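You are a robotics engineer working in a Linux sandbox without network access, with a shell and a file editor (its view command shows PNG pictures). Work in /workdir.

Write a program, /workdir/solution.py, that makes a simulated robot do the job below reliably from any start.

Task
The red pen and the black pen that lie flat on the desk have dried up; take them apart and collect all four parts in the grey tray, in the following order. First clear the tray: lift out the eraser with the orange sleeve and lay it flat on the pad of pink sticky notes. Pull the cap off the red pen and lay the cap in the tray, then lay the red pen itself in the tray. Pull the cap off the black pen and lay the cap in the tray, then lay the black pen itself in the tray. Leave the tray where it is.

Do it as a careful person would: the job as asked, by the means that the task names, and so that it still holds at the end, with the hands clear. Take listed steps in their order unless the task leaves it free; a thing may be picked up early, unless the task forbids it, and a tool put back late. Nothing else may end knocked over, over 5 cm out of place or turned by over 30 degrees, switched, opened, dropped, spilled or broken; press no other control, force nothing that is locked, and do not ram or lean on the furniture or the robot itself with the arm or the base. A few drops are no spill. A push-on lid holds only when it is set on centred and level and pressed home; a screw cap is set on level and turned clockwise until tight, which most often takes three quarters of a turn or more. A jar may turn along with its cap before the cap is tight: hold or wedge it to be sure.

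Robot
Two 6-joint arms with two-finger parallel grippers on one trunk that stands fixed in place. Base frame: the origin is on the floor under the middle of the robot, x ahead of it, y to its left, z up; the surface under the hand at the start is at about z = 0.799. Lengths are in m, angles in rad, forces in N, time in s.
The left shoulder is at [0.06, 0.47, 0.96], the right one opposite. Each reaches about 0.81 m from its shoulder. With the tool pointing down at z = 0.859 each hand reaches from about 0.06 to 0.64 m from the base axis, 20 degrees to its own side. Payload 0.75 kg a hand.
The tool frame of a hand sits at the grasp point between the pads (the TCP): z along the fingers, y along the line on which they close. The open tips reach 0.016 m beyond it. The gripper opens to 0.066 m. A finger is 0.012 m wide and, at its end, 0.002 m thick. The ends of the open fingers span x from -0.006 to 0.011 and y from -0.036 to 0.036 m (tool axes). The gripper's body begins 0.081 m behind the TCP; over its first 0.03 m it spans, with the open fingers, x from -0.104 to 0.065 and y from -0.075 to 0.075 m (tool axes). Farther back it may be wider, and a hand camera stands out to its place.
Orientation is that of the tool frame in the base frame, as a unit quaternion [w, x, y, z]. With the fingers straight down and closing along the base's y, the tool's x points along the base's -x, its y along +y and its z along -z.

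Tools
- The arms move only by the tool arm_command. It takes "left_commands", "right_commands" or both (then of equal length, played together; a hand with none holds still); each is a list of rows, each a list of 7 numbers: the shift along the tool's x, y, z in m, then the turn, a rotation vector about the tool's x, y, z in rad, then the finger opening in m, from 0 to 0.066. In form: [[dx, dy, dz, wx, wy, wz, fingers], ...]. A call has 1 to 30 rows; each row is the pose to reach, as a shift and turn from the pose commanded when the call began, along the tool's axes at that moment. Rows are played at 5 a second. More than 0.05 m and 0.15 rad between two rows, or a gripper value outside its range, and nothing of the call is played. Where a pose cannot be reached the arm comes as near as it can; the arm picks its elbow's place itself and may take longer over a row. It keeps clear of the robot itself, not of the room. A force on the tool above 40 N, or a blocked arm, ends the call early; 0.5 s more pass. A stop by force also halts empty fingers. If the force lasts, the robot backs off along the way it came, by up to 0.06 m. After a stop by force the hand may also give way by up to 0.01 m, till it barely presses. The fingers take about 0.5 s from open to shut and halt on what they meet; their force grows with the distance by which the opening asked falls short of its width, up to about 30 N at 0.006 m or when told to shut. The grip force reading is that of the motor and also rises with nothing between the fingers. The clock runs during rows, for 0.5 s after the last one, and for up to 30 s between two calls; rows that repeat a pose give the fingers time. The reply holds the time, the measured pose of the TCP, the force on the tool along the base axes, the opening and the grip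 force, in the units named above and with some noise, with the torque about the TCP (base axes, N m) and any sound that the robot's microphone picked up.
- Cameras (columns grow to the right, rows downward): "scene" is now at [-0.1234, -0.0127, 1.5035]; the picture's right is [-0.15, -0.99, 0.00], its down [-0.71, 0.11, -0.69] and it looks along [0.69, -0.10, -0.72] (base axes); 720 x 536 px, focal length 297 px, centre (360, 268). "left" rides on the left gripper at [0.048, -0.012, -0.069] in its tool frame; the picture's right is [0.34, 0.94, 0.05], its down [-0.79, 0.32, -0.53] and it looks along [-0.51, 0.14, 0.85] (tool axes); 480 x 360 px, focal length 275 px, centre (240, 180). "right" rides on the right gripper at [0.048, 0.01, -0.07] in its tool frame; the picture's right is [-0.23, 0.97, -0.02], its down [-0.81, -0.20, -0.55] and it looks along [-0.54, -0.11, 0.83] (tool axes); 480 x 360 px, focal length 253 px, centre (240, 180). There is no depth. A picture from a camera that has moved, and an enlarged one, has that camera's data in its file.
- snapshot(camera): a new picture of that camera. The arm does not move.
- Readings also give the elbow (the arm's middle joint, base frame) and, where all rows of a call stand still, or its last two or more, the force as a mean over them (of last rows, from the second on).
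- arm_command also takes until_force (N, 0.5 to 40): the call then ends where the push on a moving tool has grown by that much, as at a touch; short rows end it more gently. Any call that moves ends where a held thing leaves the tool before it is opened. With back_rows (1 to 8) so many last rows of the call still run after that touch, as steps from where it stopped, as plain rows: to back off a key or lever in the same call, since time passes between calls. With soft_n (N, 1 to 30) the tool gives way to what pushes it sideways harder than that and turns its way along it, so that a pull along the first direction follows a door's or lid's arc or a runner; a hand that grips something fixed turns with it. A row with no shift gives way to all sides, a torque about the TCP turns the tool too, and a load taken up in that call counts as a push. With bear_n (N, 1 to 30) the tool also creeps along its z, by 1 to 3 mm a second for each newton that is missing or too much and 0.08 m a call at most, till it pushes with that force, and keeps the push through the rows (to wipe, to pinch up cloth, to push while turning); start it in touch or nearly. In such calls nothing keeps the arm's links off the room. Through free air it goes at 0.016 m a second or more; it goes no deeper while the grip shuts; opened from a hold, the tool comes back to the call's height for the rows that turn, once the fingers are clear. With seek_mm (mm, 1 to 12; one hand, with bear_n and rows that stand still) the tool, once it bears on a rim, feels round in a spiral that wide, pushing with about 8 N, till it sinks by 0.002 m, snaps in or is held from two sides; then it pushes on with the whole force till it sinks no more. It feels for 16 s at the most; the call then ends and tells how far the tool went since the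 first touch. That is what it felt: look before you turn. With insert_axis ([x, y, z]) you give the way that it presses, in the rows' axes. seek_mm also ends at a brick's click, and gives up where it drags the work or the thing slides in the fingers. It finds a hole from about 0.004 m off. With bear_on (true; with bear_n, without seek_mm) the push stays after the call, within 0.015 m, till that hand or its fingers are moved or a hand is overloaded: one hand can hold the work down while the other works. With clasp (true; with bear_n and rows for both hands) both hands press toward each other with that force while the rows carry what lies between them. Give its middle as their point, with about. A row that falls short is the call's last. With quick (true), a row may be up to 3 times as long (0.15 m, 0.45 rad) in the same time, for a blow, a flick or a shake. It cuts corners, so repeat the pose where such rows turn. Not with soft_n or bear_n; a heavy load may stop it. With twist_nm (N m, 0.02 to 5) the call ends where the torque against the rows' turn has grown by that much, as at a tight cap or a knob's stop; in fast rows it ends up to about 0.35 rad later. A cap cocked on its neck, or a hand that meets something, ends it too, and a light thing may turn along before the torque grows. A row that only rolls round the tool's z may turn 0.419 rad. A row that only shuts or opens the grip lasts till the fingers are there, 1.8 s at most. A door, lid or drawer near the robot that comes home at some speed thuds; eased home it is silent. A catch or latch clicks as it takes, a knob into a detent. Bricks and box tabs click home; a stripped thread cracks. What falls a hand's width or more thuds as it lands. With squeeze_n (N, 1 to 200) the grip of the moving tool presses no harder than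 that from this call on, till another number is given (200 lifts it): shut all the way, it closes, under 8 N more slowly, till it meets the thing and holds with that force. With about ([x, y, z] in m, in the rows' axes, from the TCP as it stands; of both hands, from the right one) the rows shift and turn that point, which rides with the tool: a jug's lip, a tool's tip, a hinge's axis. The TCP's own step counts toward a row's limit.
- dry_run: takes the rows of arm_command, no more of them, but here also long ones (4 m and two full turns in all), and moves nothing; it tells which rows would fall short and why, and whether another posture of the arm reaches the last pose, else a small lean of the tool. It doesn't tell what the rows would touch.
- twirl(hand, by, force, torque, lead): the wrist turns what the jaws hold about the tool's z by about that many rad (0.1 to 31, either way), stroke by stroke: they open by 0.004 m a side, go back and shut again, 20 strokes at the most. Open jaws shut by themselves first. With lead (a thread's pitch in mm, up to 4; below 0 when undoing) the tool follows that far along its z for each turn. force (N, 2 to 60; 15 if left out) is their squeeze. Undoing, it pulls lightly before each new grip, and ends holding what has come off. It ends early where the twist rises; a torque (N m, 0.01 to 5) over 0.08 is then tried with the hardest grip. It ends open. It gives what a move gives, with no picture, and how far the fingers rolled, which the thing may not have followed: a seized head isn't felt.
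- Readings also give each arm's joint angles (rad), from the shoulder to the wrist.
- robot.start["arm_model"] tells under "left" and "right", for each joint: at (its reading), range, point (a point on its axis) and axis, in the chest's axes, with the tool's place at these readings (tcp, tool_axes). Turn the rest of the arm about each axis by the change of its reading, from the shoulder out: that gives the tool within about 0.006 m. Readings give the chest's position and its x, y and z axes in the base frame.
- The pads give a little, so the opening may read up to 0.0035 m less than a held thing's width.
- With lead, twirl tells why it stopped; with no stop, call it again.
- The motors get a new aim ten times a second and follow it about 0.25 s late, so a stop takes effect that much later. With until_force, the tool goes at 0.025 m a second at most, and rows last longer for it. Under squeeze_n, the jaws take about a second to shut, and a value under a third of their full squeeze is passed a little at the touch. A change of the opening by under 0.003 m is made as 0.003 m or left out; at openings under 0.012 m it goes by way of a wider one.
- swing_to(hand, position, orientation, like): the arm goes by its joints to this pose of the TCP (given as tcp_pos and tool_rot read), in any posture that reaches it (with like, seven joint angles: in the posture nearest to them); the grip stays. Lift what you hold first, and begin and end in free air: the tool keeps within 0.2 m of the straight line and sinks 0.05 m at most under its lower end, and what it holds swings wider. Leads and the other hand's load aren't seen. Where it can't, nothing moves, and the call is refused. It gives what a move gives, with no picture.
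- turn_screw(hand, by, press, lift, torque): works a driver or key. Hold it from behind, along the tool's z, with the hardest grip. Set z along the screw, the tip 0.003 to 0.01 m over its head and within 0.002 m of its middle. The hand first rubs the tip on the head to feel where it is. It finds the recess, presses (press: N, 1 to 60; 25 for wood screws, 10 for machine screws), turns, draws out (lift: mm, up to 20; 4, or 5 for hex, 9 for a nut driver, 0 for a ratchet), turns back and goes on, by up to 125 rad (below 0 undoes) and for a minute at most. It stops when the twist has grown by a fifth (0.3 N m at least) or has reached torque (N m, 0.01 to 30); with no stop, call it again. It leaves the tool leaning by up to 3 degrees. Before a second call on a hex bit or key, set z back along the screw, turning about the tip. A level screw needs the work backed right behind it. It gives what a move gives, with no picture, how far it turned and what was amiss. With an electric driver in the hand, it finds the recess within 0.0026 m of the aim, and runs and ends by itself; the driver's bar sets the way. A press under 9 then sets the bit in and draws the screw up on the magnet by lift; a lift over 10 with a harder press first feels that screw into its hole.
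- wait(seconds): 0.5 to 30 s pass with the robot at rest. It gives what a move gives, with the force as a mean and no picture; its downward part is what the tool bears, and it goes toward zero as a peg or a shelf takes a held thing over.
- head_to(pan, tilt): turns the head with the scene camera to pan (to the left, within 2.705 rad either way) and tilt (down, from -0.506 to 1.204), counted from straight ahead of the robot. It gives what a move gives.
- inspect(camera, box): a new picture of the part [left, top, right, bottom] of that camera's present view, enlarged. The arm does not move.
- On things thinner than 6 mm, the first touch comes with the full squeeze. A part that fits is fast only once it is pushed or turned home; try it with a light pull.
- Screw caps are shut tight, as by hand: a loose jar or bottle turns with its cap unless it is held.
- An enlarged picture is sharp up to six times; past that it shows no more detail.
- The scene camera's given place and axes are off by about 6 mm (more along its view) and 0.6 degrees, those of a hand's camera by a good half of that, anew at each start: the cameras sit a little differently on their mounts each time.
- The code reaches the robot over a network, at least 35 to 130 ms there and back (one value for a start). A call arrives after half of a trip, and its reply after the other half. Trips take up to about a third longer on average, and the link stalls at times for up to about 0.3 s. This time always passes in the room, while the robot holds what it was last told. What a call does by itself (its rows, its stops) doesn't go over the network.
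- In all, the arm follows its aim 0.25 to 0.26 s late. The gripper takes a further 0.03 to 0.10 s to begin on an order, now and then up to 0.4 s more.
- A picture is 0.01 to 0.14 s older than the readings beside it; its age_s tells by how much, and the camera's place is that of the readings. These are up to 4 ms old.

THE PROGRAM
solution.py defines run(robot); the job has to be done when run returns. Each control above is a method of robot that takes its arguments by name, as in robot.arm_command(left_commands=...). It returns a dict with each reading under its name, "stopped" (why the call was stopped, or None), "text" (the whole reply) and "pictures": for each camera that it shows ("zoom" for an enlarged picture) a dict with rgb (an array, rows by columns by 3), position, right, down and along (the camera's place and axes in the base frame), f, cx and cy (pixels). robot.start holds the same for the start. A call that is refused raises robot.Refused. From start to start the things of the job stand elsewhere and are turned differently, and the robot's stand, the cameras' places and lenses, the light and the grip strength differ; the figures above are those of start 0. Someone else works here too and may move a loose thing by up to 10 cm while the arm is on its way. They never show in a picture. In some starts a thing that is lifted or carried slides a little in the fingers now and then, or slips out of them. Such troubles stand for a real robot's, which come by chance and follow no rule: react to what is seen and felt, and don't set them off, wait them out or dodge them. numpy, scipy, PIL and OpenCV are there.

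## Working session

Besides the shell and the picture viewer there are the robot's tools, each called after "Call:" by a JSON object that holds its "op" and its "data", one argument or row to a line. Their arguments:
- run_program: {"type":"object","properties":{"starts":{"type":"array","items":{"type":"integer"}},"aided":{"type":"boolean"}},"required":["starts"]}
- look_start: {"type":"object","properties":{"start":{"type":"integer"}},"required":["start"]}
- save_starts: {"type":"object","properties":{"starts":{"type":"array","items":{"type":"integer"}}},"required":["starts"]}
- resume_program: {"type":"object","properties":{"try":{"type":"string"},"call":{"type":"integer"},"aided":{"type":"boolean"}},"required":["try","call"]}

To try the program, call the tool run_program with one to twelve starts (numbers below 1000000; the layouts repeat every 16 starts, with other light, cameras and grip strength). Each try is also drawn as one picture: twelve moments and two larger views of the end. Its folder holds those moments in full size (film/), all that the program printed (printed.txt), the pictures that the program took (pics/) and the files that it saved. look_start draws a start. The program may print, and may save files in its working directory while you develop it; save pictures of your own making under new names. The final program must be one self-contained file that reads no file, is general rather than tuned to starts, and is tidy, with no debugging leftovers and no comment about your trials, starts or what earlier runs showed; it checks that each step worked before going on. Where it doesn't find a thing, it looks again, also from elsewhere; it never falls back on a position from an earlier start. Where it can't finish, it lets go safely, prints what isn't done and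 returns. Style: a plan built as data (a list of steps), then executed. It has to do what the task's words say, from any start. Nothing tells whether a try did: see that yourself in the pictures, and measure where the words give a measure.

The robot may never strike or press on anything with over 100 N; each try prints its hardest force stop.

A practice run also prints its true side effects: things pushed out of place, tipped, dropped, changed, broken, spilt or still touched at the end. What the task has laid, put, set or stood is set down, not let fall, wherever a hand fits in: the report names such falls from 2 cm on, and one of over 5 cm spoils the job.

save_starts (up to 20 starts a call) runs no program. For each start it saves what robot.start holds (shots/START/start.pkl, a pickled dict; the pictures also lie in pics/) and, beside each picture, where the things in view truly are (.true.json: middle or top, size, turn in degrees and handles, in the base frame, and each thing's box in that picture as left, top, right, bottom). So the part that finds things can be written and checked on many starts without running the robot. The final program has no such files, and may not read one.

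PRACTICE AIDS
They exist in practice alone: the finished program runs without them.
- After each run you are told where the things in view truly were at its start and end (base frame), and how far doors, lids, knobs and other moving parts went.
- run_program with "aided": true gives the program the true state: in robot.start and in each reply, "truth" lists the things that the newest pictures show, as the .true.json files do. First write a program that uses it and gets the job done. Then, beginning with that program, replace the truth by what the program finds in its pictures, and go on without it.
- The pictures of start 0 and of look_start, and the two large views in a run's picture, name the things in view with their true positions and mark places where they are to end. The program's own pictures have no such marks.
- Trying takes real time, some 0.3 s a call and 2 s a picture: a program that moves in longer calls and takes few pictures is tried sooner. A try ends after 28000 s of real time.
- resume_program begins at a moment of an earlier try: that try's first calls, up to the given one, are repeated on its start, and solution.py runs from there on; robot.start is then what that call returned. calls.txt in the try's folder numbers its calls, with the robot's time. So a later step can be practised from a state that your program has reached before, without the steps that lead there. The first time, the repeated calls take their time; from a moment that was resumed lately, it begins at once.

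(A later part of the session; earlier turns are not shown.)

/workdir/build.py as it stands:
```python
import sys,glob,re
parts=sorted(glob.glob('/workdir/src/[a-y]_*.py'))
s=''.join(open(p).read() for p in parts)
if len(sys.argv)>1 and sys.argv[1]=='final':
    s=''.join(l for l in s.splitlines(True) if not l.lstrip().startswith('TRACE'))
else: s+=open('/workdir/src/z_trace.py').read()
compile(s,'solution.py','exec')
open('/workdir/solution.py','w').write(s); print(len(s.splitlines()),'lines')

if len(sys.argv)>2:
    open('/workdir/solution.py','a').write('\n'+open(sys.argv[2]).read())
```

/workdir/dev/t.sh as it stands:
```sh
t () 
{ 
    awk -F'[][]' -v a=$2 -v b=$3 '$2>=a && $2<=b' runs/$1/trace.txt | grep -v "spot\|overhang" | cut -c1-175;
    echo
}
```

View /workdir/pics/v.png

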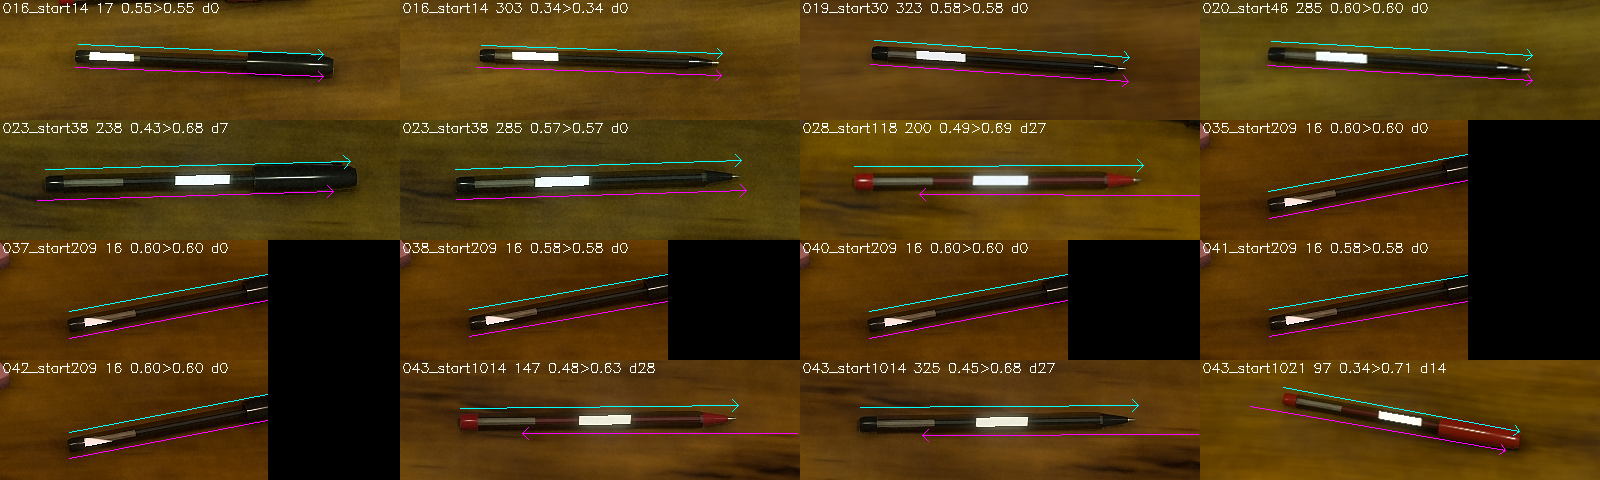

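```bash
cd /workdir && source dev/t.sh; t 043_start1022 17 58; t 043_start1019 110 165 | grep -v "move left"
```

```text
[17] desk 800.087 [(array([ 0.7,  1.1, -0.3]), array([ -7.6, -10.6,  -0.3])), (array([-1.7, -3.3,  1.1]), array([-9. , -0. ,  0.3]))]
[21] STEP ('lay', 'eraser', 'pad') 0 t 21.4 []
[21] ROUTE eraser left 2.7 Hold(name='eraser', along=-0.003, skew=-0.13962634015954636, lean=0.7330382858376184, width=0.021049539944934203) [14.7 -6.  42. ] [22.2  0.  42. ]
[22]   move left [599.7 107.5 868.1] [14.7 -6.  42. ] err [ -7.    3.  -25.1] [ 0.1  1.3 -0.9] [-14.7, 14.3, 3.0] [-10.1   6.4] 0.039
[23]   move left [599.7 107.5 868.1] [14.7 -6.  42. ] err [ 1.2 -3.7 -1.7] [0.4 0.1 0.3] [-1.1, 1.0, -8.0] [ 9.3 11.7] 0.039
[24] align 0.66 [-2.4 -2.9 -4. ] [ -9.3 -11.9   6.1] 14
[24] still there? eraser 0.891 1.0 [-0. -1.]
[25]   move left [648.  120.2 862.9] [14.7 -6.  42. ] err [-1.7 -1.5  1.7] [-0.2 -0.4 -0.1] [-25.2, 19.1, -0.4] [-8.2  4.6] 0.039
[26]   move left [657.7 122.8 823.1] [14.7 -6.  42. ] err [-0.3  1.8 -0.1] [-0.3 -0.1 -0.2] [-20.3, 14.7, 4.1] [-11.5  -1.7] 0.039
[27] still there? eraser 0.654 0.972 [-4.  -2.5]
[28]   move left [657.7 122.8 819. ] [14.7 -6.  42. ] err [2.3 0.4 2.7] [ 0.4 -0.1  0.3] [-25.0, 19.1, 2.4] [-9.   0.3] 0.039
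[29]   move left [660.  123.2 817.6] [15.1 -6.1 42.3] err [ 0.2 -0.3 -0.9] [-0.1  0.   0. ] [-17.6, 14.3, 2.3] [-7.9 -0.7] 0.039
[30]   move left [660.2 122.9 812.7] [15.  -6.1 42.3] err [-1.  -0.5 -0.8] [-0.1  0.1 -0.2] [5.7, -4.3, 3.3] [-7.9 -7.6] 0.039
[31]   move left [659.2 122.4 807.9] [14.9 -6.  42. ] err [ 0.   0.9 -3.3] [ 0.1  0.6 -0.2] [-23.9, 18.4, 2.9] [-8.4  0. ] 0.039
[32]   move left [659.2 123.3 802.6] [15.  -5.4 41.8] err [ 0.2 -0.1  1. ] [-0.5  0.5  0.5] [9.4, -7.4, 5.3] [-11.4 -11.7] 0.039
[33]   move left [659.4 123.2 801.6] [14.6 -5.  42.3] err [0.2 0.1 1.9] [-0.  -0.   0.3] [20.1, -16.1, 7.2] [-14.3 -17.7] 0.039
[34]   move left [659.6 123.3 807.3] [14.6 -5.  42.6] err [-0.2 -0.  -0.9] [-0.3 -0.   0. ] [2.8, -0.8, 0.4] [-3.3 -2.3] 0.039
[35]   move left [659.4 123.3 807.6] [14.3 -5.  42.6] err [ 0.6 -1.5  3.5] [ 0.8 -1.  -0.3] [19.4, -14.0, -2.8] [ 2.9 -1.1] 0.039
[36]   move left [660.  121.7 810.1] [15.1 -6.  42.3] err [-1.4  1.  -3.3] [-0.   0.3 -0.2] [21.4, -16.0, 0.3] [-2.5 -7.2] 0.039
[37] grasped Hold(name='eraser', along=-0.003, skew=-0.13962634015954636, lean=0.7330382858376184, width=0.021049539944934203) 0.02 32.4 -2.579 [ 0.7 -0.2  0.4]
[39]   move left [657.1 123.5 842.1] [15.  -5.7 42.1] err [ 1.3 -1.6  6.3] [-0.1 -0.4  0.2] [-1.2, 1.3, -7.9] [10.4 11.5] 0.02
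[40]   move left [578.7 273.4 842.1] [22.2  0.  42. ] err [ 0.2 -2.4  9.9] [ 0.2 -0.6  0.2] [15.2, -9.5, -5.5] [ 7.4 -8.5] 0.02
[41]   move left [578.7 273.4 842.1] [22.2  0.  42. ] err [-0.   2.9  2.5] [-0.1  0.2 -0.1] [-0.1, -2.0, 3.3] [-7.  -6.2] 0.02
[42] align 0.73 [-0.4  0.4 -0.6] [ 5.3 -4.5  0.2] 2
[42] still there? pad 0.708 0.902 [0.  0.5]
[43]   move left [606.5 284.8 850.9] [22.2  0.  42. ] err [-2.1 -1.7 -2.1] [-0.2 -0.1  0.1] [-15.4, 8.2, 0.5] [-5.8 12.3] 0.02
[44]   move left [615.7 288.5 837.9] [22.2  0.  42. ] err [-1.8  1.9 -5. ] [ 0.1  0.1 -0.4] [-16.2, 7.3, 2.5] [-7.9 10.2] 0.02
[45]   move left [615.7 288.5 837.9] [22.2  0.  42. ] err [ 1.4  0.9 -0.8] [ 0.3 -0.   0.1] [-4.0, 2.1, -8.3] [ 8.5 13.9] 0.02
[46]   move left [617.2 289.5 833.1] [22.6 -0.  42.1] err [-0.8 -0.2 -1.9] [-0.3  0.3 -0.5] [-9.9, 5.2, 3.4] [-8.5  3.5] 0.02
[47]   move left [616.3 289.3 827.2] [22.3  0.3 41.7] err [0.8 0.2 0.3] [ 0.2 -0.2  0.2] [-0.5, -1.4, 5.8] [-10.8  -9. ] 0.02
[48]   move left [617.1 289.5 823.5] [22.4  0.  41.9] err [-0.1  0.   0.5] [ 0.1 -0.1  0.1] [4.1, -1.0, 5.3] [ -9.8 -11.6] 0.02
[49]   move left [617.  289.5 820. ] [22.5 -0.  42. ] err [-0.3  0.2 -0.1] [-0.1 -0.1 -0. ] [3.8, -1.4, 5.3] [ -9.8 -11.5] 0.02
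[50]   move left [616.8 289.6 815.9] [22.4 -0.1 42. ] err [-0.1  0.1  0. ] [0.  0.1 0. ] [0.7, -1.2, 4.9] [-9.5 -8.5] 0.02
[51]   move left [616.6 289.8 812.9] [22.4  0.  42. ] err [ 0.1 -0.1  2.2] [-0.  -0.   0.1] [-0.8, -0.3, 6.0] [-11.1  -8.4] 0.02
[51] set down eraser 2.219 [618.3 290.1 810.4] 30.238
[54]   move left [616.8 289.9 842.1] [22.5  0.2 41.9] err [ 0.1 -0.7 -3.2] [-0.1  0.1 -0.4] [-1.3, 1.7, -9.3] [10.2 13.2] 0.027
[55]   move left [616.9 289.2 868.1] [22.4  0.3 41.6] err [ 1.2 -0.8 -0.7] [-0.2 -0.1  0.1] [-0.6, -0.2, -8.8] [ 9.6 11.7] 0.027
[56]   move left [280.  470.  990.1] [-40.1   0.    0. ] err [ 4.6 -3.4 20.5] [ 0.3 -0.2  2.2] [12.4, -1.7, 3.0] [ 4.2 -8.5] 0.027

[114] STEP ('lay', 'red cap', 'tray') 0 t 126.2 []
[114] ROUTE red cap right 1.3 Hold(name='red cap', along=0.0, skew=3.141592653589793, lean=0.6283185307179586, width=0.0121) [89.8  0.1 37.4] [72.9 -9.  36. ]
[115]   move right [ 581.7 -114.3  838.4] [72.9 -9.  36. ] err [ -3.9  -4.3 -12.8] [ 0.6 -0.3 -1.1] [-16.6, -8.8, 2.1] [-8.   9.5] 0.012
[116]   move right [ 581.7 -114.3  838.4] [72.9 -9.  36. ] err [ 1.1 -0.3 -3.3] [-0.2 -0.1 -0.4] [-0.8, -0.4, -5.8] [5.7 7.8] 0.012
[117] align 0.77 [ 0.6 -1.8  0.6] [2.5 6.6 0.4] 2
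[117] still there? tray 0.793 0.514 [0. 0.]
[118]   move right [602.3 -47.4 842.3] [72.9 -9.  36. ] err [0.9 2.6 3.2] [ 0.1 -0.5  0. ] [-21.4, -15.9, 0.4] [-8.   7.6] 0.012
[119]   move right [605.2 -37.8 829.3] [72.9 -9.  36. ] err [ 1.1 -0.6 -0.7] [ 0.2  0.  -0. ] [-23.2, -15.1, 2.2] [-9.9  5.2] 0.012
[120]   move right [606.3 -38.5 824.7] [73.1 -9.  36. ] err [-1.4 -0.4 -1. ] [-0.4  0.5 -0.2] [5.9, 2.3, 4.1] [-8.6 -9.6] 0.012
[121]   move right [604.9 -38.9 819.6] [72.7 -8.5 35.8] err [-1.3 -0.8 -2.5] [-0.   0.4 -0.3] [-13.8, -10.1, 4.2] [-11.2  -0.9] 0.012
[122]   move right [603.6 -39.8 813.1] [72.6 -8.1 35.5] err [0.4 0.3 0. ] [-0.1 -0.4  0.3] [-10.3, -6.8, 3.5] [-9.4 -1.3] 0.012
[123]   move right [604.  -39.4 809.1] [72.6 -8.5 35.8] err [-1.4 -0.7 -2.3] [ 0.1  0.3 -0.2] [-4.3, -2.5, 4.7] [-10.6  -6.1] 0.012
[124]   move right [602.6 -40.2 804.3] [72.7 -8.2 35.6] err [-0.5 -0.3 -1.5] [-0.1  0.2 -0.2] [-9.8, -6.7, 4.0] [-9.9 -1.9] 0.012
[124] set down red cap -1.464 [605.2 -37.8 800.4] -107.104
[127]   move right [601.5 -39.7 838.4] [72.8 -7.9 35.5] err [ 0.8  0.4 -5. ] [ 0.3 -0.  -0.3] [1.4, 0.8, -6.9] [8.8 9.1] 0.019
[128]   move right [588.1 -48.7 864.4] [73.1 -7.9 35.3] err [1.9 0.3 1.3] [ 0.1 -0.1 -0.1] [24.4, 15.8, -4.3] [11.1 -3.9] 0.019
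[129]   move right [ 280.  -470.   986.4] [40.1  0.   0. ] err [-2.1  3.8 22.8] [-0.4  0.5  2.3] [10.7, 2.3, 3.2] [ 3.6 -7.3] 0.019
[134] STEP ('lay', 'red barrel', 'tray') 0 t 147.3 []
[134] ROUTE red barrel left 2.0 Hold(name='red barrel', along=0.0, skew=0.0, lean=0.6457718232379019, width=0.00802393621871379) [-85.9   0.   37. ] [-92.4  18.   37. ]
[137] align 0.84 [ 0.1  0.1 -0.3] [0.5 0.3 0.5] 2
[137] still there? red barrel 0.921 0.691 [0. 1.]
[140] still there? red barrel 0.627 0.634 [0. 0.]
[147] grasped Hold(name='red barrel', along=0.0, skew=0.0, lean=0.6457718232379019, width=0.00802393621871379) 0.007 33.4 0.928 [ 2.  -1.6  0.1]
[152] align 0.78 [-1.1 -0.5  0.2] [ 1.6 -0.3 -0.3] 2
[152] still there? tray 0.93 0.458 [-0.  1.]
[160] set down red barrel -3.002 [577.4  -1.9 800.4] -92.357
```

```bash
cd /workdir && python3 build.py && python3 -c "import ast;ast.parse(open('solution.py').read())" && df -h . | tail -1
```

```text
1534 lines
/dev/vda        252G   11G   71G  13% /
```

Call:
{"op": "run_program", "data": {
  "starts": [1014,1021,1024,1025,1026,1027,1028,1029,1030,1031,1032,1033]
}}

```text
start 1014: the program ran to its end; ended at 396 s after 366 calls; force stops 0; side effects: none; picture: runs/044_start1014/film.png
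truly, at the start (base frame, m): eraser middle [0.605, -0.111, 0.807], turned 3.0 degrees; pink sticky notes middle [0.437, 0.029, 0.802], turned -33.0 degrees; red pen middle [0.473, -0.147, 0.802], turned -17.0 degrees; grey stamp tray middle [0.605, -0.111, 0.808], turned 3.0 degrees; grey stamp tray top [0.605, -0.111, 0.801], turned 3.0 degrees; black pen middle [0.408, -0.147, 0.802], turned -11.0 degrees; black pen cap middle [0.398, -0.198, 0.803], turned -11.0 degrees; red pen cap middle [0.458, -0.197, 0.803], turned -17.0 degrees; blank white sheet middle [0.613, 0.251, 0.797], its own corners [[0.54, 0.356, 0.8], [0.539, 0.146, 0.8], [0.687, 0.146, 0.797], [0.688, 0.356, 0.797]], 100% lying open; stamped sheet middle [0.594, -0.422, 0.797], its own corners [[0.504, -0.309, 0.799], [0.484, -0.521, 0.797], [0.688, -0.538, 0.8], [0.703, -0.324, 0.797]], 100% lying open
truly, at the end (base frame, m): eraser middle [0.437, 0.031, 0.813], turned 11.0 degrees; pink sticky notes middle [0.437, 0.029, 0.802], turned -33.0 degrees; red pen middle [0.615, -0.113, 0.805], turned -16.0 degrees; grey stamp tray middle [0.604, -0.111, 0.808], turned 3.0 degrees; grey stamp tray top [0.604, -0.111, 0.801], turned 3.0 degrees; black pen middle [0.594, -0.113, 0.805], turned -21.0 degrees; violet ink pad lid middle [0.516, -0.65, 0.809], turned to -0.0 degrees (shut 0.0, open 178.0); violet ink pad middle [0.516, -0.651, 0.802], turned -115.0 degrees; stamped sheet middle [0.594, -0.422, 0.797], its own corners [[0.504, -0.309, 0.799], [0.484, -0.521, 0.797], [0.688, -0.538, 0.8], [0.703, -0.324, 0.797]], 100% lying open; yellow slip middle [0.601, 0.482, 0.797], its own corners [[0.558, 0.562, 0.8], [0.54, 0.415, 0.797], [0.644, 0.402, 0.8], [0.662, 0.549, 0.797]], 100%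 lying open; cream stamp middle [0.621, -0.612, 0.816], turned 88.0 degrees; cream stamp cap middle [0.621, -0.612, 0.802], turned 88.0 degrees
truly, parts that move: violet ink pad lid turns from 0 (shut) to 178 (open) degrees: -0 at the start, -0 to -0 on the way, -0 at the end; red ink pad lid turns from 0 (shut) to 178 (open) degrees: -0 at the start, -0 to -0 on the way, -0 at the end
Trying to lay the black barrel in the tray: the fingers did not close on the black barrel
Done: the eraser lies on the pad and the four parts lie in the tray.

start 1021: the program ran to its end; ended at 351 s after 318 calls; force stops 0; side effects: none; picture: runs/044_start1021/film.png
truly, at the start (base frame, m): eraser middle [0.592, -0.062, 0.803], turned -2.0 degrees; pink sticky notes middle [0.346, 0.123, 0.798], turned 169.0 degrees; red pen middle [0.463, -0.113, 0.798], turned -16.0 degrees; grey stamp tray middle [0.592, -0.062, 0.804], turned -2.0 degrees; grey stamp tray top [0.592, -0.062, 0.797], turned -2.0 degrees; black pen middle [0.389, -0.095, 0.798], turned -13.0 degrees; black pen cap middle [0.378, -0.146, 0.799], turned -13.0 degrees; red pen cap middle [0.45, -0.163, 0.799], turned -16.0 degrees; blank white sheet middle [0.603, 0.293, 0.793], its own corners [[0.531, 0.399, 0.796], [0.527, 0.19, 0.797], [0.675, 0.187, 0.793], [0.679, 0.397, 0.793]], 100% lying open; stamped sheet middle [0.574, -0.38, 0.793], its own corners [[0.486, -0.265, 0.795], [0.463, -0.477, 0.793], [0.666, -0.497, 0.796], [0.685, -0.283, 0.793]], 100% lying open
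truly, at the end (base frame, m): eraser middle [0.349, 0.126, 0.809], turned 34.0 degrees; pink sticky notes middle [0.346, 0.123, 0.798], turned 169.0 degrees; red pen middle [0.602, -0.062, 0.801], turned -20.0 degrees; grey stamp tray middle [0.59, -0.06, 0.804], turned -1.0 degrees; grey stamp tray top [0.59, -0.06, 0.797], turned -1.0 degrees; black pen middle [0.576, -0.058, 0.801], turned -20.0 degrees; violet ink pad lid middle [0.487, -0.556, 0.805], turned to -0.0 degrees (shut 0.0, open 178.0); violet ink pad middle [0.488, -0.557, 0.798], turned -96.0 degrees; stamped sheet middle [0.574, -0.38, 0.793], its own corners [[0.486, -0.265, 0.795], [0.463, -0.477, 0.793], [0.666, -0.497, 0.796], [0.685, -0.283, 0.793]], 100% lying open; cream stamp middle [0.593, -0.553, 0.812], turned 50.0 degrees; yellow slip middle [0.594, 0.524, 0.793], its own corners [[0.552, 0.605, 0.796], [0.532, 0.458, 0.793], [0.636, 0.444, 0.796], [0.656, 0.591, 0.793]], 100% lying open; cream stamp cap middle [0.593, -0.553, 0.798], turned 50.0 degrees; teal stamp middle [0.595, -0.605, 0.812], turned 62.0 degrees; teal stamp cap middle [0.595, -0.605, 0.798], turned 62.0 degrees; blank white sheet middle [0.603, 0.293, 0.793], its own corners [[0.531, 0.399, 0.796], [0.527, 0.19, 0.797], [0.675, 0.187, 0.793], [0.679, 0.397, 0.793]], 100% lying open
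truly, parts that move: violet ink pad lid turns from 0 (shut) to 178 (open) degrees: -0 at the start, -0 to -0 on the way, -0 at the end; red ink pad lid turns from 0 (shut) to 178 (open) degrees: -0 at the start, -0 to -0 on the way, -0 at the end
Done: the eraser lies on the pad and the four parts lie in the tray.

start 1024: the program ran to its end; ended at 369 s after 323 calls; force stops 0; side effects: none; picture: runs/044_start1024/film.png
truly, at the start (base frame, m): eraser middle [0.633, -0.082, 0.809], turned -2.0 degrees; pink sticky notes middle [0.501, 0.082, 0.803], turned -146.0 degrees; red pen middle [0.464, -0.138, 0.804], turned -6.0 degrees; grey stamp tray middle [0.633, -0.082, 0.81], turned -2.0 degrees; grey stamp tray top [0.633, -0.082, 0.803], turned -2.0 degrees; black pen middle [0.419, -0.128, 0.804], turned -10.0 degrees; black pen cap middle [0.411, -0.18, 0.805], turned -10.0 degrees; red pen cap middle [0.459, -0.19, 0.805], turned -6.0 degrees; stamped sheet middle [0.603, -0.401, 0.799], its own corners [[0.513, -0.288, 0.801], [0.492, -0.499, 0.799], [0.696, -0.517, 0.802], [0.712, -0.303, 0.799]], 100% lying open; blank white sheet middle [0.624, 0.272, 0.799], its own corners [[0.551, 0.377, 0.802], [0.55, 0.168, 0.802], [0.698, 0.167, 0.799], [0.699, 0.377, 0.799]], 100% lying open
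truly, at the end (base frame, m): eraser middle [0.502, 0.083, 0.814], turned 63.0 degrees; pink sticky notes middle [0.501, 0.082, 0.803], turned -146.0 degrees; red pen middle [0.645, -0.078, 0.807], turned -21.0 degrees; grey stamp tray middle [0.635, -0.081, 0.81], turned -2.0 degrees; grey stamp tray top [0.635, -0.081, 0.803], turned -2.0 degrees; black pen middle [0.624, -0.079, 0.806], turned -20.0 degrees; violet ink pad lid middle [0.53, -0.592, 0.811], turned to -0.0 degrees (shut 0.0, open 178.0); violet ink pad middle [0.531, -0.593, 0.804], turned -69.0 degrees; yellow slip middle [0.612, 0.503, 0.799], its own corners [[0.57, 0.583, 0.802], [0.551, 0.436, 0.799], [0.655, 0.423, 0.802], [0.674, 0.57, 0.799]], 100% lying open; stamped sheet middle [0.603, -0.401, 0.799], its own corners [[0.513, -0.288, 0.801], [0.492, -0.499, 0.799], [0.696, -0.517, 0.802], [0.712, -0.303, 0.799]], 100% lying open; teal stamp middle [0.59, -0.681, 0.818], turned 120.0 degrees; teal stamp cap middle [0.59, -0.681, 0.804], turned 120.0 degrees
truly, parts that move: violet ink pad lid turns from 0 (shut) to 178 (open) degrees: -0 at the start, -0 to -0 on the way, -0 at the end; red ink pad lid turns from 0 (shut) to 178 (open) degrees: -0 at the start, -0 to -0 on the way, -0 at the end
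Trying to lay the red cap in the tray: the tray does not show where it was
Done: the eraser lies on the pad and the four parts lie in the tray.

start 1025: the program ran to its end; ended at 309 s after 280 calls; force stops 2, the hardest at 40 N; side effects: none; picture: runs/044_start1025/film.png
truly, at the start (base frame, m): eraser middle [0.595, -0.019, 0.813], turned 19.0 degrees; pink sticky notes middle [0.422, 0.062, 0.809], turned -59.0 degrees; red pen middle [0.452, -0.08, 0.809], turned -8.0 degrees; grey stamp tray middle [0.595, -0.019, 0.815], turned 19.0 degrees; grey stamp tray top [0.595, -0.019, 0.808], turned 19.0 degrees; black pen middle [0.381, -0.084, 0.809], turned 12.0 degrees; black pen cap middle [0.392, -0.135, 0.81], turned 12.0 degrees; blank white sheet middle [0.574, 0.34, 0.804], its own corners [[0.49, 0.437, 0.807], [0.51, 0.228, 0.808], [0.657, 0.242, 0.804], [0.638, 0.451, 0.804]], 100% lying open; red pen cap middle [0.446, -0.131, 0.81], turned -8.0 degrees; red ink pad lid middle [0.712, 0.287, 0.816], turned to -0.0 degrees (shut 0.0, open 178.0); red ink pad middle [0.713, 0.286, 0.809], turned -39.0 degrees
truly, at the end (base frame, m): eraser middle [0.42, 0.063, 0.819], turned 77.0 degrees; pink sticky notes middle [0.422, 0.062, 0.809], turned -59.0 degrees; red pen middle [0.599, -0.017, 0.812], turned -5.0 degrees; grey stamp tray middle [0.593, -0.019, 0.815], turned 19.0 degrees; grey stamp tray top [0.593, -0.019, 0.808], turned 19.0 degrees; black pen middle [0.583, -0.022, 0.812], turned -5.0 degrees; violet ink pad lid middle [0.553, -0.527, 0.816], turned to -0.0 degrees (shut 0.0, open 178.0); yellow slip middle [0.539, 0.568, 0.804], its own corners [[0.489, 0.644, 0.807], [0.485, 0.496, 0.804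], [0.59, 0.493, 0.807], [0.594, 0.641, 0.804]], 100% lying open; violet ink pad middle [0.553, -0.528, 0.809], turned -133.0 degrees; blank white sheet middle [0.574, 0.34, 0.804], its own corners [[0.49, 0.437, 0.807], [0.51, 0.228, 0.808], [0.657, 0.242, 0.804], [0.638, 0.451, 0.804]], 100% lying open; stamped sheet middle [0.618, -0.332, 0.804], its own corners [[0.518, -0.228, 0.806], [0.518, -0.441, 0.804], [0.722, -0.439, 0.807], [0.717, -0.224, 0.804]], 100% lying open
truly, parts that move: red ink pad lid turns from 0 (shut) to 178 (open) degrees: -0 at the start, -0 to -0 on the way, -0 at the end; violet ink pad lid turns from 0 (shut) to 178 (open) degrees: -0 at the start, -0 to -0 on the way, -0 at the end
Done: the eraser lies on the pad and the four parts lie in the tray.

start 1026: the program ran to its end; ended at 374 s after 323 calls; force stops 0; side effects: none; picture: runs/044_start1026/film.png
truly, at the start (base frame, m): eraser middle [0.608, -0.045, 0.818], turned -19.0 degrees; pink sticky notes middle [0.434, 0.116, 0.813], turned -80.0 degrees; red pen middle [0.484, -0.108, 0.814], turned -12.0 degrees; grey stamp tray middle [0.608, -0.045, 0.819], turned -19.0 degrees; grey stamp tray top [0.608, -0.045, 0.812], turned -19.0 degrees; black pen middle [0.413, -0.099, 0.814], turned -9.0 degrees; black pen cap middle [0.405, -0.15, 0.815], turned -9.0 degrees; red pen cap middle [0.473, -0.159, 0.815], turned -12.0 degrees; stamped sheet middle [0.611, -0.363, 0.809], its own corners [[0.518, -0.254, 0.811], [0.505, -0.466, 0.809], [0.709, -0.475, 0.812], [0.717, -0.261, 0.809]], 100% lying open
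truly, at the end (base frame, m): eraser middle [0.439, 0.119, 0.824], turned 48.0 degrees; pink sticky notes middle [0.434, 0.116, 0.813], turned -80.0 degrees; red pen middle [0.617, -0.044, 0.816], turned -38.0 degrees; grey stamp tray middle [0.608, -0.045, 0.819], turned -19.0 degrees; grey stamp tray top [0.608, -0.045, 0.812], turned -19.0 degrees; black pen middle [0.598, -0.04, 0.816], turned -38.0 degrees; yellow slip middle [0.585, 0.541, 0.809], its own corners [[0.539, 0.619, 0.811], [0.526, 0.471, 0.809], [0.631, 0.463, 0.812], [0.644, 0.61, 0.809]], 100% lying open; violet ink pad lid middle [0.57, -0.62, 0.82], turned to -0.0 degrees (shut 0.0, open 178.0); violet ink pad middle [0.571, -0.621, 0.813], turned -63.0 degrees; stamped sheet middle [0.611, -0.363, 0.809], its own corners [[0.518, -0.254, 0.811], [0.505, -0.466, 0.809], [0.709, -0.475, 0.812], [0.717, -0.261, 0.809]], 100% lying open; blank white sheet middle [0.606, 0.31, 0.809], its own corners [[0.529, 0.413, 0.811], [0.536, 0.203, 0.812], [0.683, 0.208, 0.809], [0.676, 0.418, 0.809]], 100% lying open; pink stamp middle [0.671, -0.585, 0.827], turned -70.0 degrees; pink stamp cap middle [0.671, -0.585, 0.814], turned -70.0 degrees
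truly, parts that move: violet ink pad lid turns from 0 (shut) to 178 (open) degrees: -0 at the start, -0 to -0 on the way, -0 at the end; red ink pad lid turns from 0 (shut) to 178 (open) degrees: -0 at the start, -0 to -0 on the way, -0 at the end
Trying to lay the red barrel in the tray: the red barrel does not show where it was
Done: the eraser lies on the pad and the four parts lie in the tray.

start 1027: the program ran to its end; ended at 352 s after 302 calls; force stops 0; side effects: none; picture: runs/044_start1027/film.png
truly, at the start (base frame, m): eraser middle [0.586, 0.0, 0.811], turned -11.0 degrees; pink sticky notes middle [0.489, 0.169, 0.807], turned -178.0 degrees; red pen middle [0.446, -0.061, 0.807], turned 2.0 degrees; grey stamp tray middle [0.586, 0.0, 0.812], turned -11.0 degrees; grey stamp tray top [0.586, 0.0, 0.805], turned -11.0 degrees; black pen middle [0.377, -0.046, 0.807], turned -11.0 degrees; black pen cap middle [0.367, -0.097, 0.808], turned -11.0 degrees; red pen cap middle [0.449, -0.113, 0.808], turned 2.0 degrees; blank white sheet middle [0.567, 0.358, 0.802], its own corners [[0.488, 0.46, 0.804], [0.497, 0.25, 0.805], [0.645, 0.257, 0.802], [0.636, 0.466, 0.802]], 100% lying open; stamped sheet middle [0.578, -0.315, 0.802], its own corners [[0.483, -0.206, 0.804], [0.473, -0.419, 0.802], [0.677, -0.426, 0.805], [0.683, -0.212, 0.802]], 100% lying open
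truly, at the end (base frame, m): eraser middle [0.492, 0.174, 0.817], turned 48.0 degrees; pink sticky notes middle [0.489, 0.169, 0.807], turned -178.0 degrees; red pen middle [0.594, -0.002, 0.809], turned -29.0 degrees; grey stamp tray middle [0.587, -0.001, 0.812], turned -11.0 degrees; grey stamp tray top [0.587, -0.001, 0.805], turned -11.0 degrees; black pen middle [0.576, -0.003, 0.809], turned -29.0 degrees; violet ink pad lid middle [0.475, -0.528, 0.813], turned to -0.0 degrees (shut 0.0, open 178.0); violet ink pad middle [0.476, -0.529, 0.806], turned -55.0 degrees; yellow slip middle [0.544, 0.589, 0.802], its own corners [[0.497, 0.666, 0.804], [0.486, 0.519, 0.802], [0.59, 0.511, 0.805], [0.602, 0.658, 0.802]], 100% lying open; blank white sheet middle [0.567, 0.358, 0.802], its own corners [[0.488, 0.46, 0.804], [0.497, 0.25, 0.805], [0.645, 0.257, 0.802], [0.636, 0.466, 0.802]], 100% lying open; cream stamp middle [0.618, -0.469, 0.82], turned 117.0 degrees; stamped sheet middle [0.578, -0.315, 0.802], its own corners [[0.483, -0.206, 0.804], [0.473, -0.419, 0.802], [0.677, -0.426, 0.805], [0.683, -0.212, 0.802]], 100% lying open; teal stamp middle [0.621, -0.609, 0.82], turned 32.0 degrees; teal stamp cap middle [0.621, -0.609, 0.807], turned 32.0 degrees
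truly, parts that move: violet ink pad lid turns from 0 (shut) to 178 (open) degrees: -0 at the start, -0 to -0 on the way, -0 at the end; red ink pad lid turns from 0 (shut) to 178 (open) degrees: -0 at the start, -0 to -0 on the way, -0 at the end
Trying to lay the eraser on the pad: the eraser slipped out of the left hand
Done: the eraser lies on the pad and the four parts lie in the tray.

start 1028: the program ran to its end; ended at 342 s after 313 calls; force stops 0; side effects: none; picture: runs/044_start1028/film.png
truly, at the start (base frame, m): eraser middle [0.625, -0.109, 0.801], turned -5.0 degrees; pink sticky notes middle [0.478, 0.089, 0.796], turned 19.0 degrees; red pen middle [0.488, -0.165, 0.796], turned -8.0 degrees; grey stamp tray middle [0.625, -0.109, 0.802], turned -5.0 degrees; grey stamp tray top [0.625, -0.109, 0.795], turned -5.0 degrees; black pen middle [0.417, -0.162, 0.796], turned -4.0 degrees; black pen cap middle [0.414, -0.214, 0.798], turned -4.0 degrees; red pen cap middle [0.481, -0.217, 0.798], turned -8.0 degrees; stamped sheet middle [0.593, -0.441, 0.791], its own corners [[0.507, -0.325, 0.793], [0.479, -0.535, 0.791], [0.682, -0.56, 0.795], [0.705, -0.347, 0.791]], 100% lying open
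truly, at the end (base frame, m): eraser middle [0.475, 0.09, 0.808], turned 63.0 degrees; pink sticky notes middle [0.478, 0.089, 0.796], turned 19.0 degrees; red pen middle [0.632, -0.11, 0.799], turned -24.0 degrees; grey stamp tray middle [0.623, -0.108, 0.802], turned -6.0 degrees; grey stamp tray top [0.623, -0.108, 0.795], turned -6.0 degrees; black pen middle [0.609, -0.108, 0.799], turned -25.0 degrees; violet ink pad lid middle [0.509, -0.652, 0.803], turned to -0.0 degrees (shut 0.0, open 178.0); violet ink pad middle [0.509, -0.653, 0.796], turned -58.0 degrees; stamped sheet middle [0.593, -0.441, 0.791], its own corners [[0.507, -0.325, 0.793], [0.479, -0.535, 0.791], [0.682, -0.56, 0.795], [0.705, -0.347, 0.791]], 100% lying open; yellow slip middle [0.634, 0.462, 0.791], its own corners [[0.594, 0.544, 0.794], [0.57, 0.398, 0.791], [0.674, 0.381, 0.795], [0.698, 0.527, 0.791]], 100% lying open; cream stamp middle [0.609, -0.614, 0.81], turned 146.0 degrees; cream stamp cap middle [0.609, -0.614, 0.796], turned 146.0 degrees
truly, parts that move: violet ink pad lid turns from 0 (shut) to 178 (open) degrees: -0 at the start, -0 to -0 on the way, -0 at the end; red ink pad lid turns from 0 (shut) to 178 (open) degrees: -0 at the start, -0 to -0 on the way, -0 at the end
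Done: the eraser lies on the pad and the four parts lie in the tray.

start 1029: the program ran to its end; ended at 363 s after 328 calls; force stops 0; side effects: none; picture: runs/044_start1029/film.png
truly, at the start (base frame, m): eraser middle [0.616, -0.082, 0.808], turned 8.0 degrees; pink sticky notes middle [0.381, 0.205, 0.803], turned -92.0 degrees; red pen middle [0.479, -0.135, 0.804], turned 4.0 degrees; grey stamp tray middle [0.616, -0.082, 0.809], turned 8.0 degrees; grey stamp tray top [0.616, -0.082, 0.802], turned 8.0 degrees; black pen middle [0.409, -0.142, 0.804], turned 8.0 degrees; black pen cap middle [0.417, -0.194, 0.805], turned 8.0 degrees; red pen cap middle [0.483, -0.187, 0.805], turned 4.0 degrees; stamped sheet middle [0.608, -0.394, 0.799], its own corners [[0.516, -0.283, 0.801], [0.5, -0.495, 0.799], [0.704, -0.508, 0.802], [0.715, -0.293, 0.799]], 100% lying open
truly, at the end (base frame, m): eraser middle [0.383, 0.21, 0.814], turned 64.0 degrees; pink sticky notes middle [0.381, 0.205, 0.803], turned -92.0 degrees; red pen middle [0.626, -0.082, 0.806], turned -10.0 degrees; grey stamp tray middle [0.616, -0.083, 0.809], turned 8.0 degrees; grey stamp tray top [0.616, -0.083, 0.802], turned 8.0 degrees; black pen middle [0.604, -0.085, 0.806], turned -10.0 degrees; yellow slip middle [0.596, 0.51, 0.799], its own corners [[0.551, 0.589, 0.801], [0.536, 0.442, 0.799], [0.64, 0.431, 0.802], [0.656, 0.578, 0.799]], 100% lying open; violet ink pad lid middle [0.569, -0.64, 0.81], turned to -0.0 degrees (shut 0.0, open 178.0); violet ink pad middle [0.57, -0.641, 0.803], turned -55.0 degrees; stamped sheet middle [0.608, -0.394, 0.799], its own corners [[0.516, -0.283, 0.801], [0.5, -0.495, 0.799], [0.704, -0.508,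 0.802], [0.715, -0.293, 0.799]], 100% lying open; cream stamp middle [0.621, -0.561, 0.817], turned 119.0 degrees; cream stamp cap middle [0.621, -0.561, 0.804], turned 119.0 degrees; blank white sheet middle [0.613, 0.279, 0.799], its own corners [[0.537, 0.383, 0.801], [0.541, 0.173, 0.802], [0.689, 0.176, 0.799], [0.685, 0.386, 0.799]], 100% lying open
truly, parts that move: violet ink pad lid turns from 0 (shut) to 178 (open) degrees: -0 at the start, -0 to -0 on the way, -0 at the end; red ink pad lid turns from 0 (shut) to 178 (open) degrees: -0 at the start, -0 to -0 on the way, -0 at the end
Trying to lay the eraser on the pad: the eraser does not show where it was
Done: the eraser lies on the pad and the four parts lie in the tray.

start 1030: the program ran to its end; ended at 374 s after 340 calls; force stops 0; side effects: none; picture: runs/044_start1030/film.png
truly, at the start (base frame, m): eraser middle [0.605, -0.111, 0.807], turned 3.0 degrees; pink sticky notes middle [0.437, 0.029, 0.802], turned -33.0 degrees; red pen middle [0.473, -0.147, 0.802], turned -17.0 degrees; grey stamp tray middle [0.605, -0.111, 0.808], turned 3.0 degrees; grey stamp tray top [0.605, -0.111, 0.801], turned 3.0 degrees; black pen middle [0.408, -0.147, 0.802], turned -11.0 degrees; black pen cap middle [0.398, -0.198, 0.803], turned -11.0 degrees; red pen cap middle [0.458, -0.197, 0.803], turned -17.0 degrees; blank white sheet middle [0.613, 0.251, 0.797], its own corners [[0.54, 0.356, 0.8], [0.539, 0.146, 0.8], [0.687, 0.146, 0.797], [0.688, 0.356, 0.797]], 100% lying open; stamped sheet middle [0.594, -0.422, 0.797], its own corners [[0.504, -0.309, 0.799], [0.484, -0.521, 0.797], [0.688, -0.538, 0.8], [0.703, -0.324, 0.797]], 100% lying open
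truly, at the end (base frame, m): eraser middle [0.439, 0.03, 0.813], turned 12.0 degrees; pink sticky notes middle [0.437, 0.029, 0.802], turned -33.0 degrees; red pen middle [0.613, -0.115, 0.805], turned -16.0 degrees; grey stamp tray middle [0.605, -0.111, 0.808], turned 3.0 degrees; grey stamp tray top [0.605, -0.111, 0.801], turned 3.0 degrees; black pen middle [0.594, -0.114, 0.805], turned -16.0 degrees; violet ink pad lid middle [0.516, -0.65, 0.809], turned to -0.0 degrees (shut 0.0, open 178.0); violet ink pad middle [0.516, -0.651, 0.802], turned -115.0 degrees; stamped sheet middle [0.594, -0.422, 0.797], its own corners [[0.504, -0.309, 0.799], [0.484, -0.521, 0.797], [0.688, -0.538, 0.8], [0.703, -0.324, 0.797]], 100% lying open; yellow slip middle [0.601, 0.482, 0.797], its own corners [[0.558, 0.562, 0.8], [0.54, 0.415, 0.797], [0.644, 0.402, 0.8], [0.662, 0.549, 0.797]], 100% lying open; cream stamp middle [0.621, -0.612, 0.816], turned 88.0 degrees; cream stamp cap middle [0.621, -0.612, 0.802], turned 88.0 degrees; blank white sheet middle [0.613, 0.251, 0.797], its own corners [[0.54, 0.356, 0.8], [0.539, 0.146, 0.8], [0.687, 0.146, 0.797], [0.688, 0.356, 0.797]], 100% lying open
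truly, parts that move: violet ink pad lid turns from 0 (shut) to 178 (open) degrees: -0 at the start, -0 to -0 on the way, -0 at the end; red ink pad lid turns from 0 (shut) to 178 (open) degrees: -0 at the start, -0 to -0 on the way, -0 at the end
Done: the eraser lies on the pad and the four parts lie in the tray.

start 1031: the program ran to its end; ended at 378 s after 319 calls; force stops 0; side effects: none; picture: runs/044_start1031/film.png
truly, at the start (base frame, m): eraser middle [0.561, -0.009, 0.8], turned -19.0 degrees; pink sticky notes middle [0.416, 0.202, 0.795], turned -33.0 degrees; red pen middle [0.43, -0.084, 0.796], turned 8.0 degrees; grey stamp tray middle [0.561, -0.009, 0.801], turned -19.0 degrees; grey stamp tray top [0.561, -0.009, 0.794], turned -19.0 degrees; black pen middle [0.368, -0.082, 0.796], turned 11.0 degrees; black pen cap middle [0.379, -0.133, 0.797], turned 11.0 degrees; red pen cap middle [0.438, -0.135, 0.797], turned 8.0 degrees; blank white sheet middle [0.562, 0.34, 0.79], its own corners [[0.485, 0.442, 0.793], [0.492, 0.233, 0.794], [0.64, 0.238, 0.79], [0.632, 0.448, 0.79]], 100% lying open
truly, at the end (base frame, m): eraser middle [0.421, 0.201, 0.806], turned 11.0 degrees; pink sticky notes middle [0.416, 0.202, 0.795], turned -33.0 degrees; red pen middle [0.563, -0.017, 0.798], turned -37.0 degrees; grey stamp tray middle [0.56, -0.009, 0.801], turned -19.0 degrees; grey stamp tray top [0.56, -0.009, 0.794], turned -19.0 degrees; black pen middle [0.548, -0.008, 0.798], turned -38.0 degrees; violet ink pad lid middle [0.472, -0.525, 0.802], turned to -0.0 degrees (shut 0.0, open 178.0); violet ink pad middle [0.473, -0.526, 0.795], turned -60.0 degrees; yellow slip middle [0.541, 0.571,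 0.79], its own corners [[0.495, 0.649, 0.793], [0.483, 0.501, 0.79], [0.587, 0.492, 0.794], [0.6, 0.64, 0.79]], 100% lying open; blank white sheet middle [0.562, 0.34, 0.79], its own corners [[0.485, 0.442, 0.793], [0.492, 0.233, 0.794], [0.64, 0.238, 0.79], [0.632, 0.448, 0.79]], 100% lying open; stamped sheet middle [0.568, -0.333, 0.79], its own corners [[0.474, -0.224, 0.793], [0.462, -0.436, 0.79], [0.666, -0.445, 0.794], [0.674, -0.231, 0.79]], 100% lying open; pink stamp middle [0.605, -0.585, 0.809], turned -69.0 degrees; cream stamp middle [0.627, -0.532, 0.809], turned 144.0 degrees; pink stamp cap middle [0.605, -0.585, 0.795], turned -69.0 degrees; cream stamp cap middle [0.627, -0.532, 0.795], turned 144.0 degrees; teal stamp middle [0.655, -0.625, 0.809], turned 44.0 degrees
truly, parts that move: violet ink pad lid turns from 0 (shut) to 178 (open) degrees: -0 at the start, -0 to -0 on the way, -0 at the end; red ink pad lid turns from 0 (shut) to 178 (open) degrees: -0 at the start, -0 to -0 on the way, -0 at the end
Trying to pull the cap off the black pen: the black barrel slipped out of the left hand
Done: the eraser lies on the pad and the four parts lie in the tray.

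start 1032: the program ran to its end; ended at 388 s after 359 calls; force stops 0; side effects: none; picture: runs/044_start1032/film.png
truly, at the start (base frame, m): eraser middle [0.639, 0.077, 0.819], turned -8.0 degrees; pink sticky notes middle [0.401, 0.309, 0.814], turned -117.0 degrees; red pen middle [0.477, 0.008, 0.815], turned 5.0 degrees; grey stamp tray middle [0.639, 0.077, 0.82], turned -8.0 degrees; grey stamp tray top [0.639, 0.077, 0.813], turned -8.0 degrees; black pen middle [0.419, 0.04, 0.815], turned -14.0 degrees; black pen cap middle [0.407, -0.011, 0.816], turned -14.0 degrees; red pen cap middle [0.482, -0.044, 0.816], turned 5.0 degrees; blank white sheet middle [0.653, 0.421, 0.81], its own corners [[0.586, 0.53, 0.812], [0.573, 0.321, 0.813], [0.72, 0.311, 0.81], [0.733, 0.521, 0.81]], 100% lying open; red ink pad lid middle [0.797, 0.372, 0.821], turned to -0.0 degrees (shut 0.0, open 178.0); red ink pad middle [0.797, 0.371, 0.814], turned -113.0 degrees; stamped sheet middle [0.593, -0.25, 0.81], its own corners [[0.51, -0.132, 0.812], [0.477, -0.342, 0.81], [0.68, -0.371, 0.813], [0.708, -0.158, 0.81]], 100% lying open; yellow slip middle [0.655, 0.652, 0.81], its own corners [[0.617, 0.734, 0.812], [0.589, 0.589, 0.81], [0.693, 0.57, 0.813], [0.72, 0.715, 0.81]], 100% lying open
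truly, at the end (base frame, m): eraser middle [0.405, 0.31, 0.825], turned 18.0 degrees; pink sticky notes middle [0.401, 0.309, 0.814], turned -117.0 degrees; red pen middle [0.644, 0.077, 0.817], turned 16.0 degrees; grey stamp tray middle [0.634, 0.075, 0.82], turned -8.0 degrees; grey stamp tray top [0.634, 0.075, 0.813], turned -8.0 degrees; black pen middle [0.626, 0.081, 0.817], turned 17.0 degrees; violet ink pad lid middle [0.49, -0.444, 0.821], turned to -0.0 degrees (shut 0.0, open 178.0); violet ink pad middle [0.49, -0.445, 0.814], turned -118.0 degrees; cream stamp middle [0.578, -0.448, 0.828], turned 77.0 degrees; teal stamp middle [0.591, -0.519, 0.828], turned 42.0 degrees; teal stamp cap middle [0.591, -0.519, 0.815], turned 42.0 degrees; blank white sheet middle [0.653, 0.421, 0.81], its own corners [[0.586, 0.53, 0.812], [0.573, 0.321, 0.813], [0.72, 0.311, 0.81], [0.733, 0.521, 0.81]], 100% lying open; stamped sheet middle [0.593, -0.25, 0.81], its own corners [[0.51, -0.132, 0.812], [0.477, -0.342, 0.81], [0.68, -0.371, 0.813], [0.708, -0.158, 0.81]], 100% lying open
truly, parts that move: red ink pad lid turns from 0 (shut) to 178 (open) degrees: -0 at the start, -0 to -0 on the way, -0 at the end; violet ink pad lid turns from 0 (shut) to 178 (open) degrees: -0 at the start, -0 to -0 on the way, -0 at the end
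Done: the eraser lies on the pad and the four parts lie in the tray.

start 1033: the program ran to its end; ended at 363 s after 308 calls; force stops 0; side effects: none; picture: runs/044_start1033/film.png
truly, at the start (base frame, m): eraser middle [0.631, -0.096, 0.808], turned 3.0 degrees; pink sticky notes middle [0.518, -0.006, 0.804], turned 95.0 degrees; red pen middle [0.495, -0.163, 0.804], turned 8.0 degrees; grey stamp tray middle [0.631, -0.096, 0.809], turned 3.0 degrees; grey stamp tray top [0.631, -0.096, 0.802], turned 3.0 degrees; black pen middle [0.44, -0.156, 0.804], turned 22.0 degrees; black pen cap middle [0.46, -0.204, 0.805], turned 22.0 degrees; red pen cap middle [0.503, -0.214, 0.805], turned 8.0 degrees; stamped sheet middle [0.662, -0.406, 0.799], its own corners [[0.558, -0.306, 0.801], [0.566, -0.518, 0.798], [0.77, -0.508, 0.802], [0.757, -0.294, 0.798]], 100% lying open; blank white sheet middle [0.592, 0.264, 0.799], its own corners [[0.505, 0.358, 0.801], [0.532, 0.15, 0.802], [0.679, 0.169, 0.798], [0.652, 0.378, 0.798]], 100% lying open; violet ink pad lid middle [0.573, -0.612, 0.81], turned to -0.0 degrees (shut 0.0, open 178.0); violet ink pad middle [0.573, -0.613, 0.803], turned -77.0 degrees; red ink pad lid middle [0.729, 0.206, 0.81], turned to -0.0 degrees (shut 0.0, open 178.0); red ink pad middle [0.729, 0.206, 0.803], turned -64.0 degrees
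truly, at the end (base frame, m): eraser middle [0.52, -0.003, 0.815], turned 50.0 degrees; pink sticky notes middle [0.518, -0.006, 0.804], turned 95.0 degrees; red pen middle [0.637, -0.102, 0.806], turned -16.0 degrees; grey stamp tray middle [0.627, -0.096, 0.809], turned 4.0 degrees; grey stamp tray top [0.627, -0.096, 0.802], turned 4.0 degrees; black pen middle [0.625, -0.103, 0.806], turned -16.0 degrees; yellow slip middle [0.549, 0.491, 0.799], its own corners [[0.496, 0.565, 0.801], [0.497, 0.417, 0.798], [0.602, 0.418, 0.802], [0.601, 0.566, 0.798]], 100% lying open; violet ink pad lid middle [0.573, -0.612, 0.81], turned to -0.0 degrees (shut 0.0, open 178.0); violet ink pad middle [0.573, -0.613, 0.803], turned -77.0 degrees; blank white sheet middle [0.592, 0.264, 0.799], its own corners [[0.505, 0.358, 0.801], [0.532, 0.15, 0.802], [0.679, 0.169, 0.798], [0.652, 0.378, 0.798]], 100% lying open; stamped sheet middle [0.662, -0.406, 0.799], its own corners [[0.558, -0.306, 0.801], [0.566, -0.518, 0.798], [0.77, -0.508, 0.802], [0.757, -0.294, 0.798]], 100% lying open
truly, parts that move: violet ink pad lid turns from 0 (shut) to 178 (open) degrees: -0 at the start, -0 to -0 on the way, -0 at the end; red ink pad lid turns from 0 (shut) to 178 (open) degrees: -0 at the start, -0 to -0 on the way, -0 at the end
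Done: the eraser lies on the pad and the four parts lie in the tray.
```

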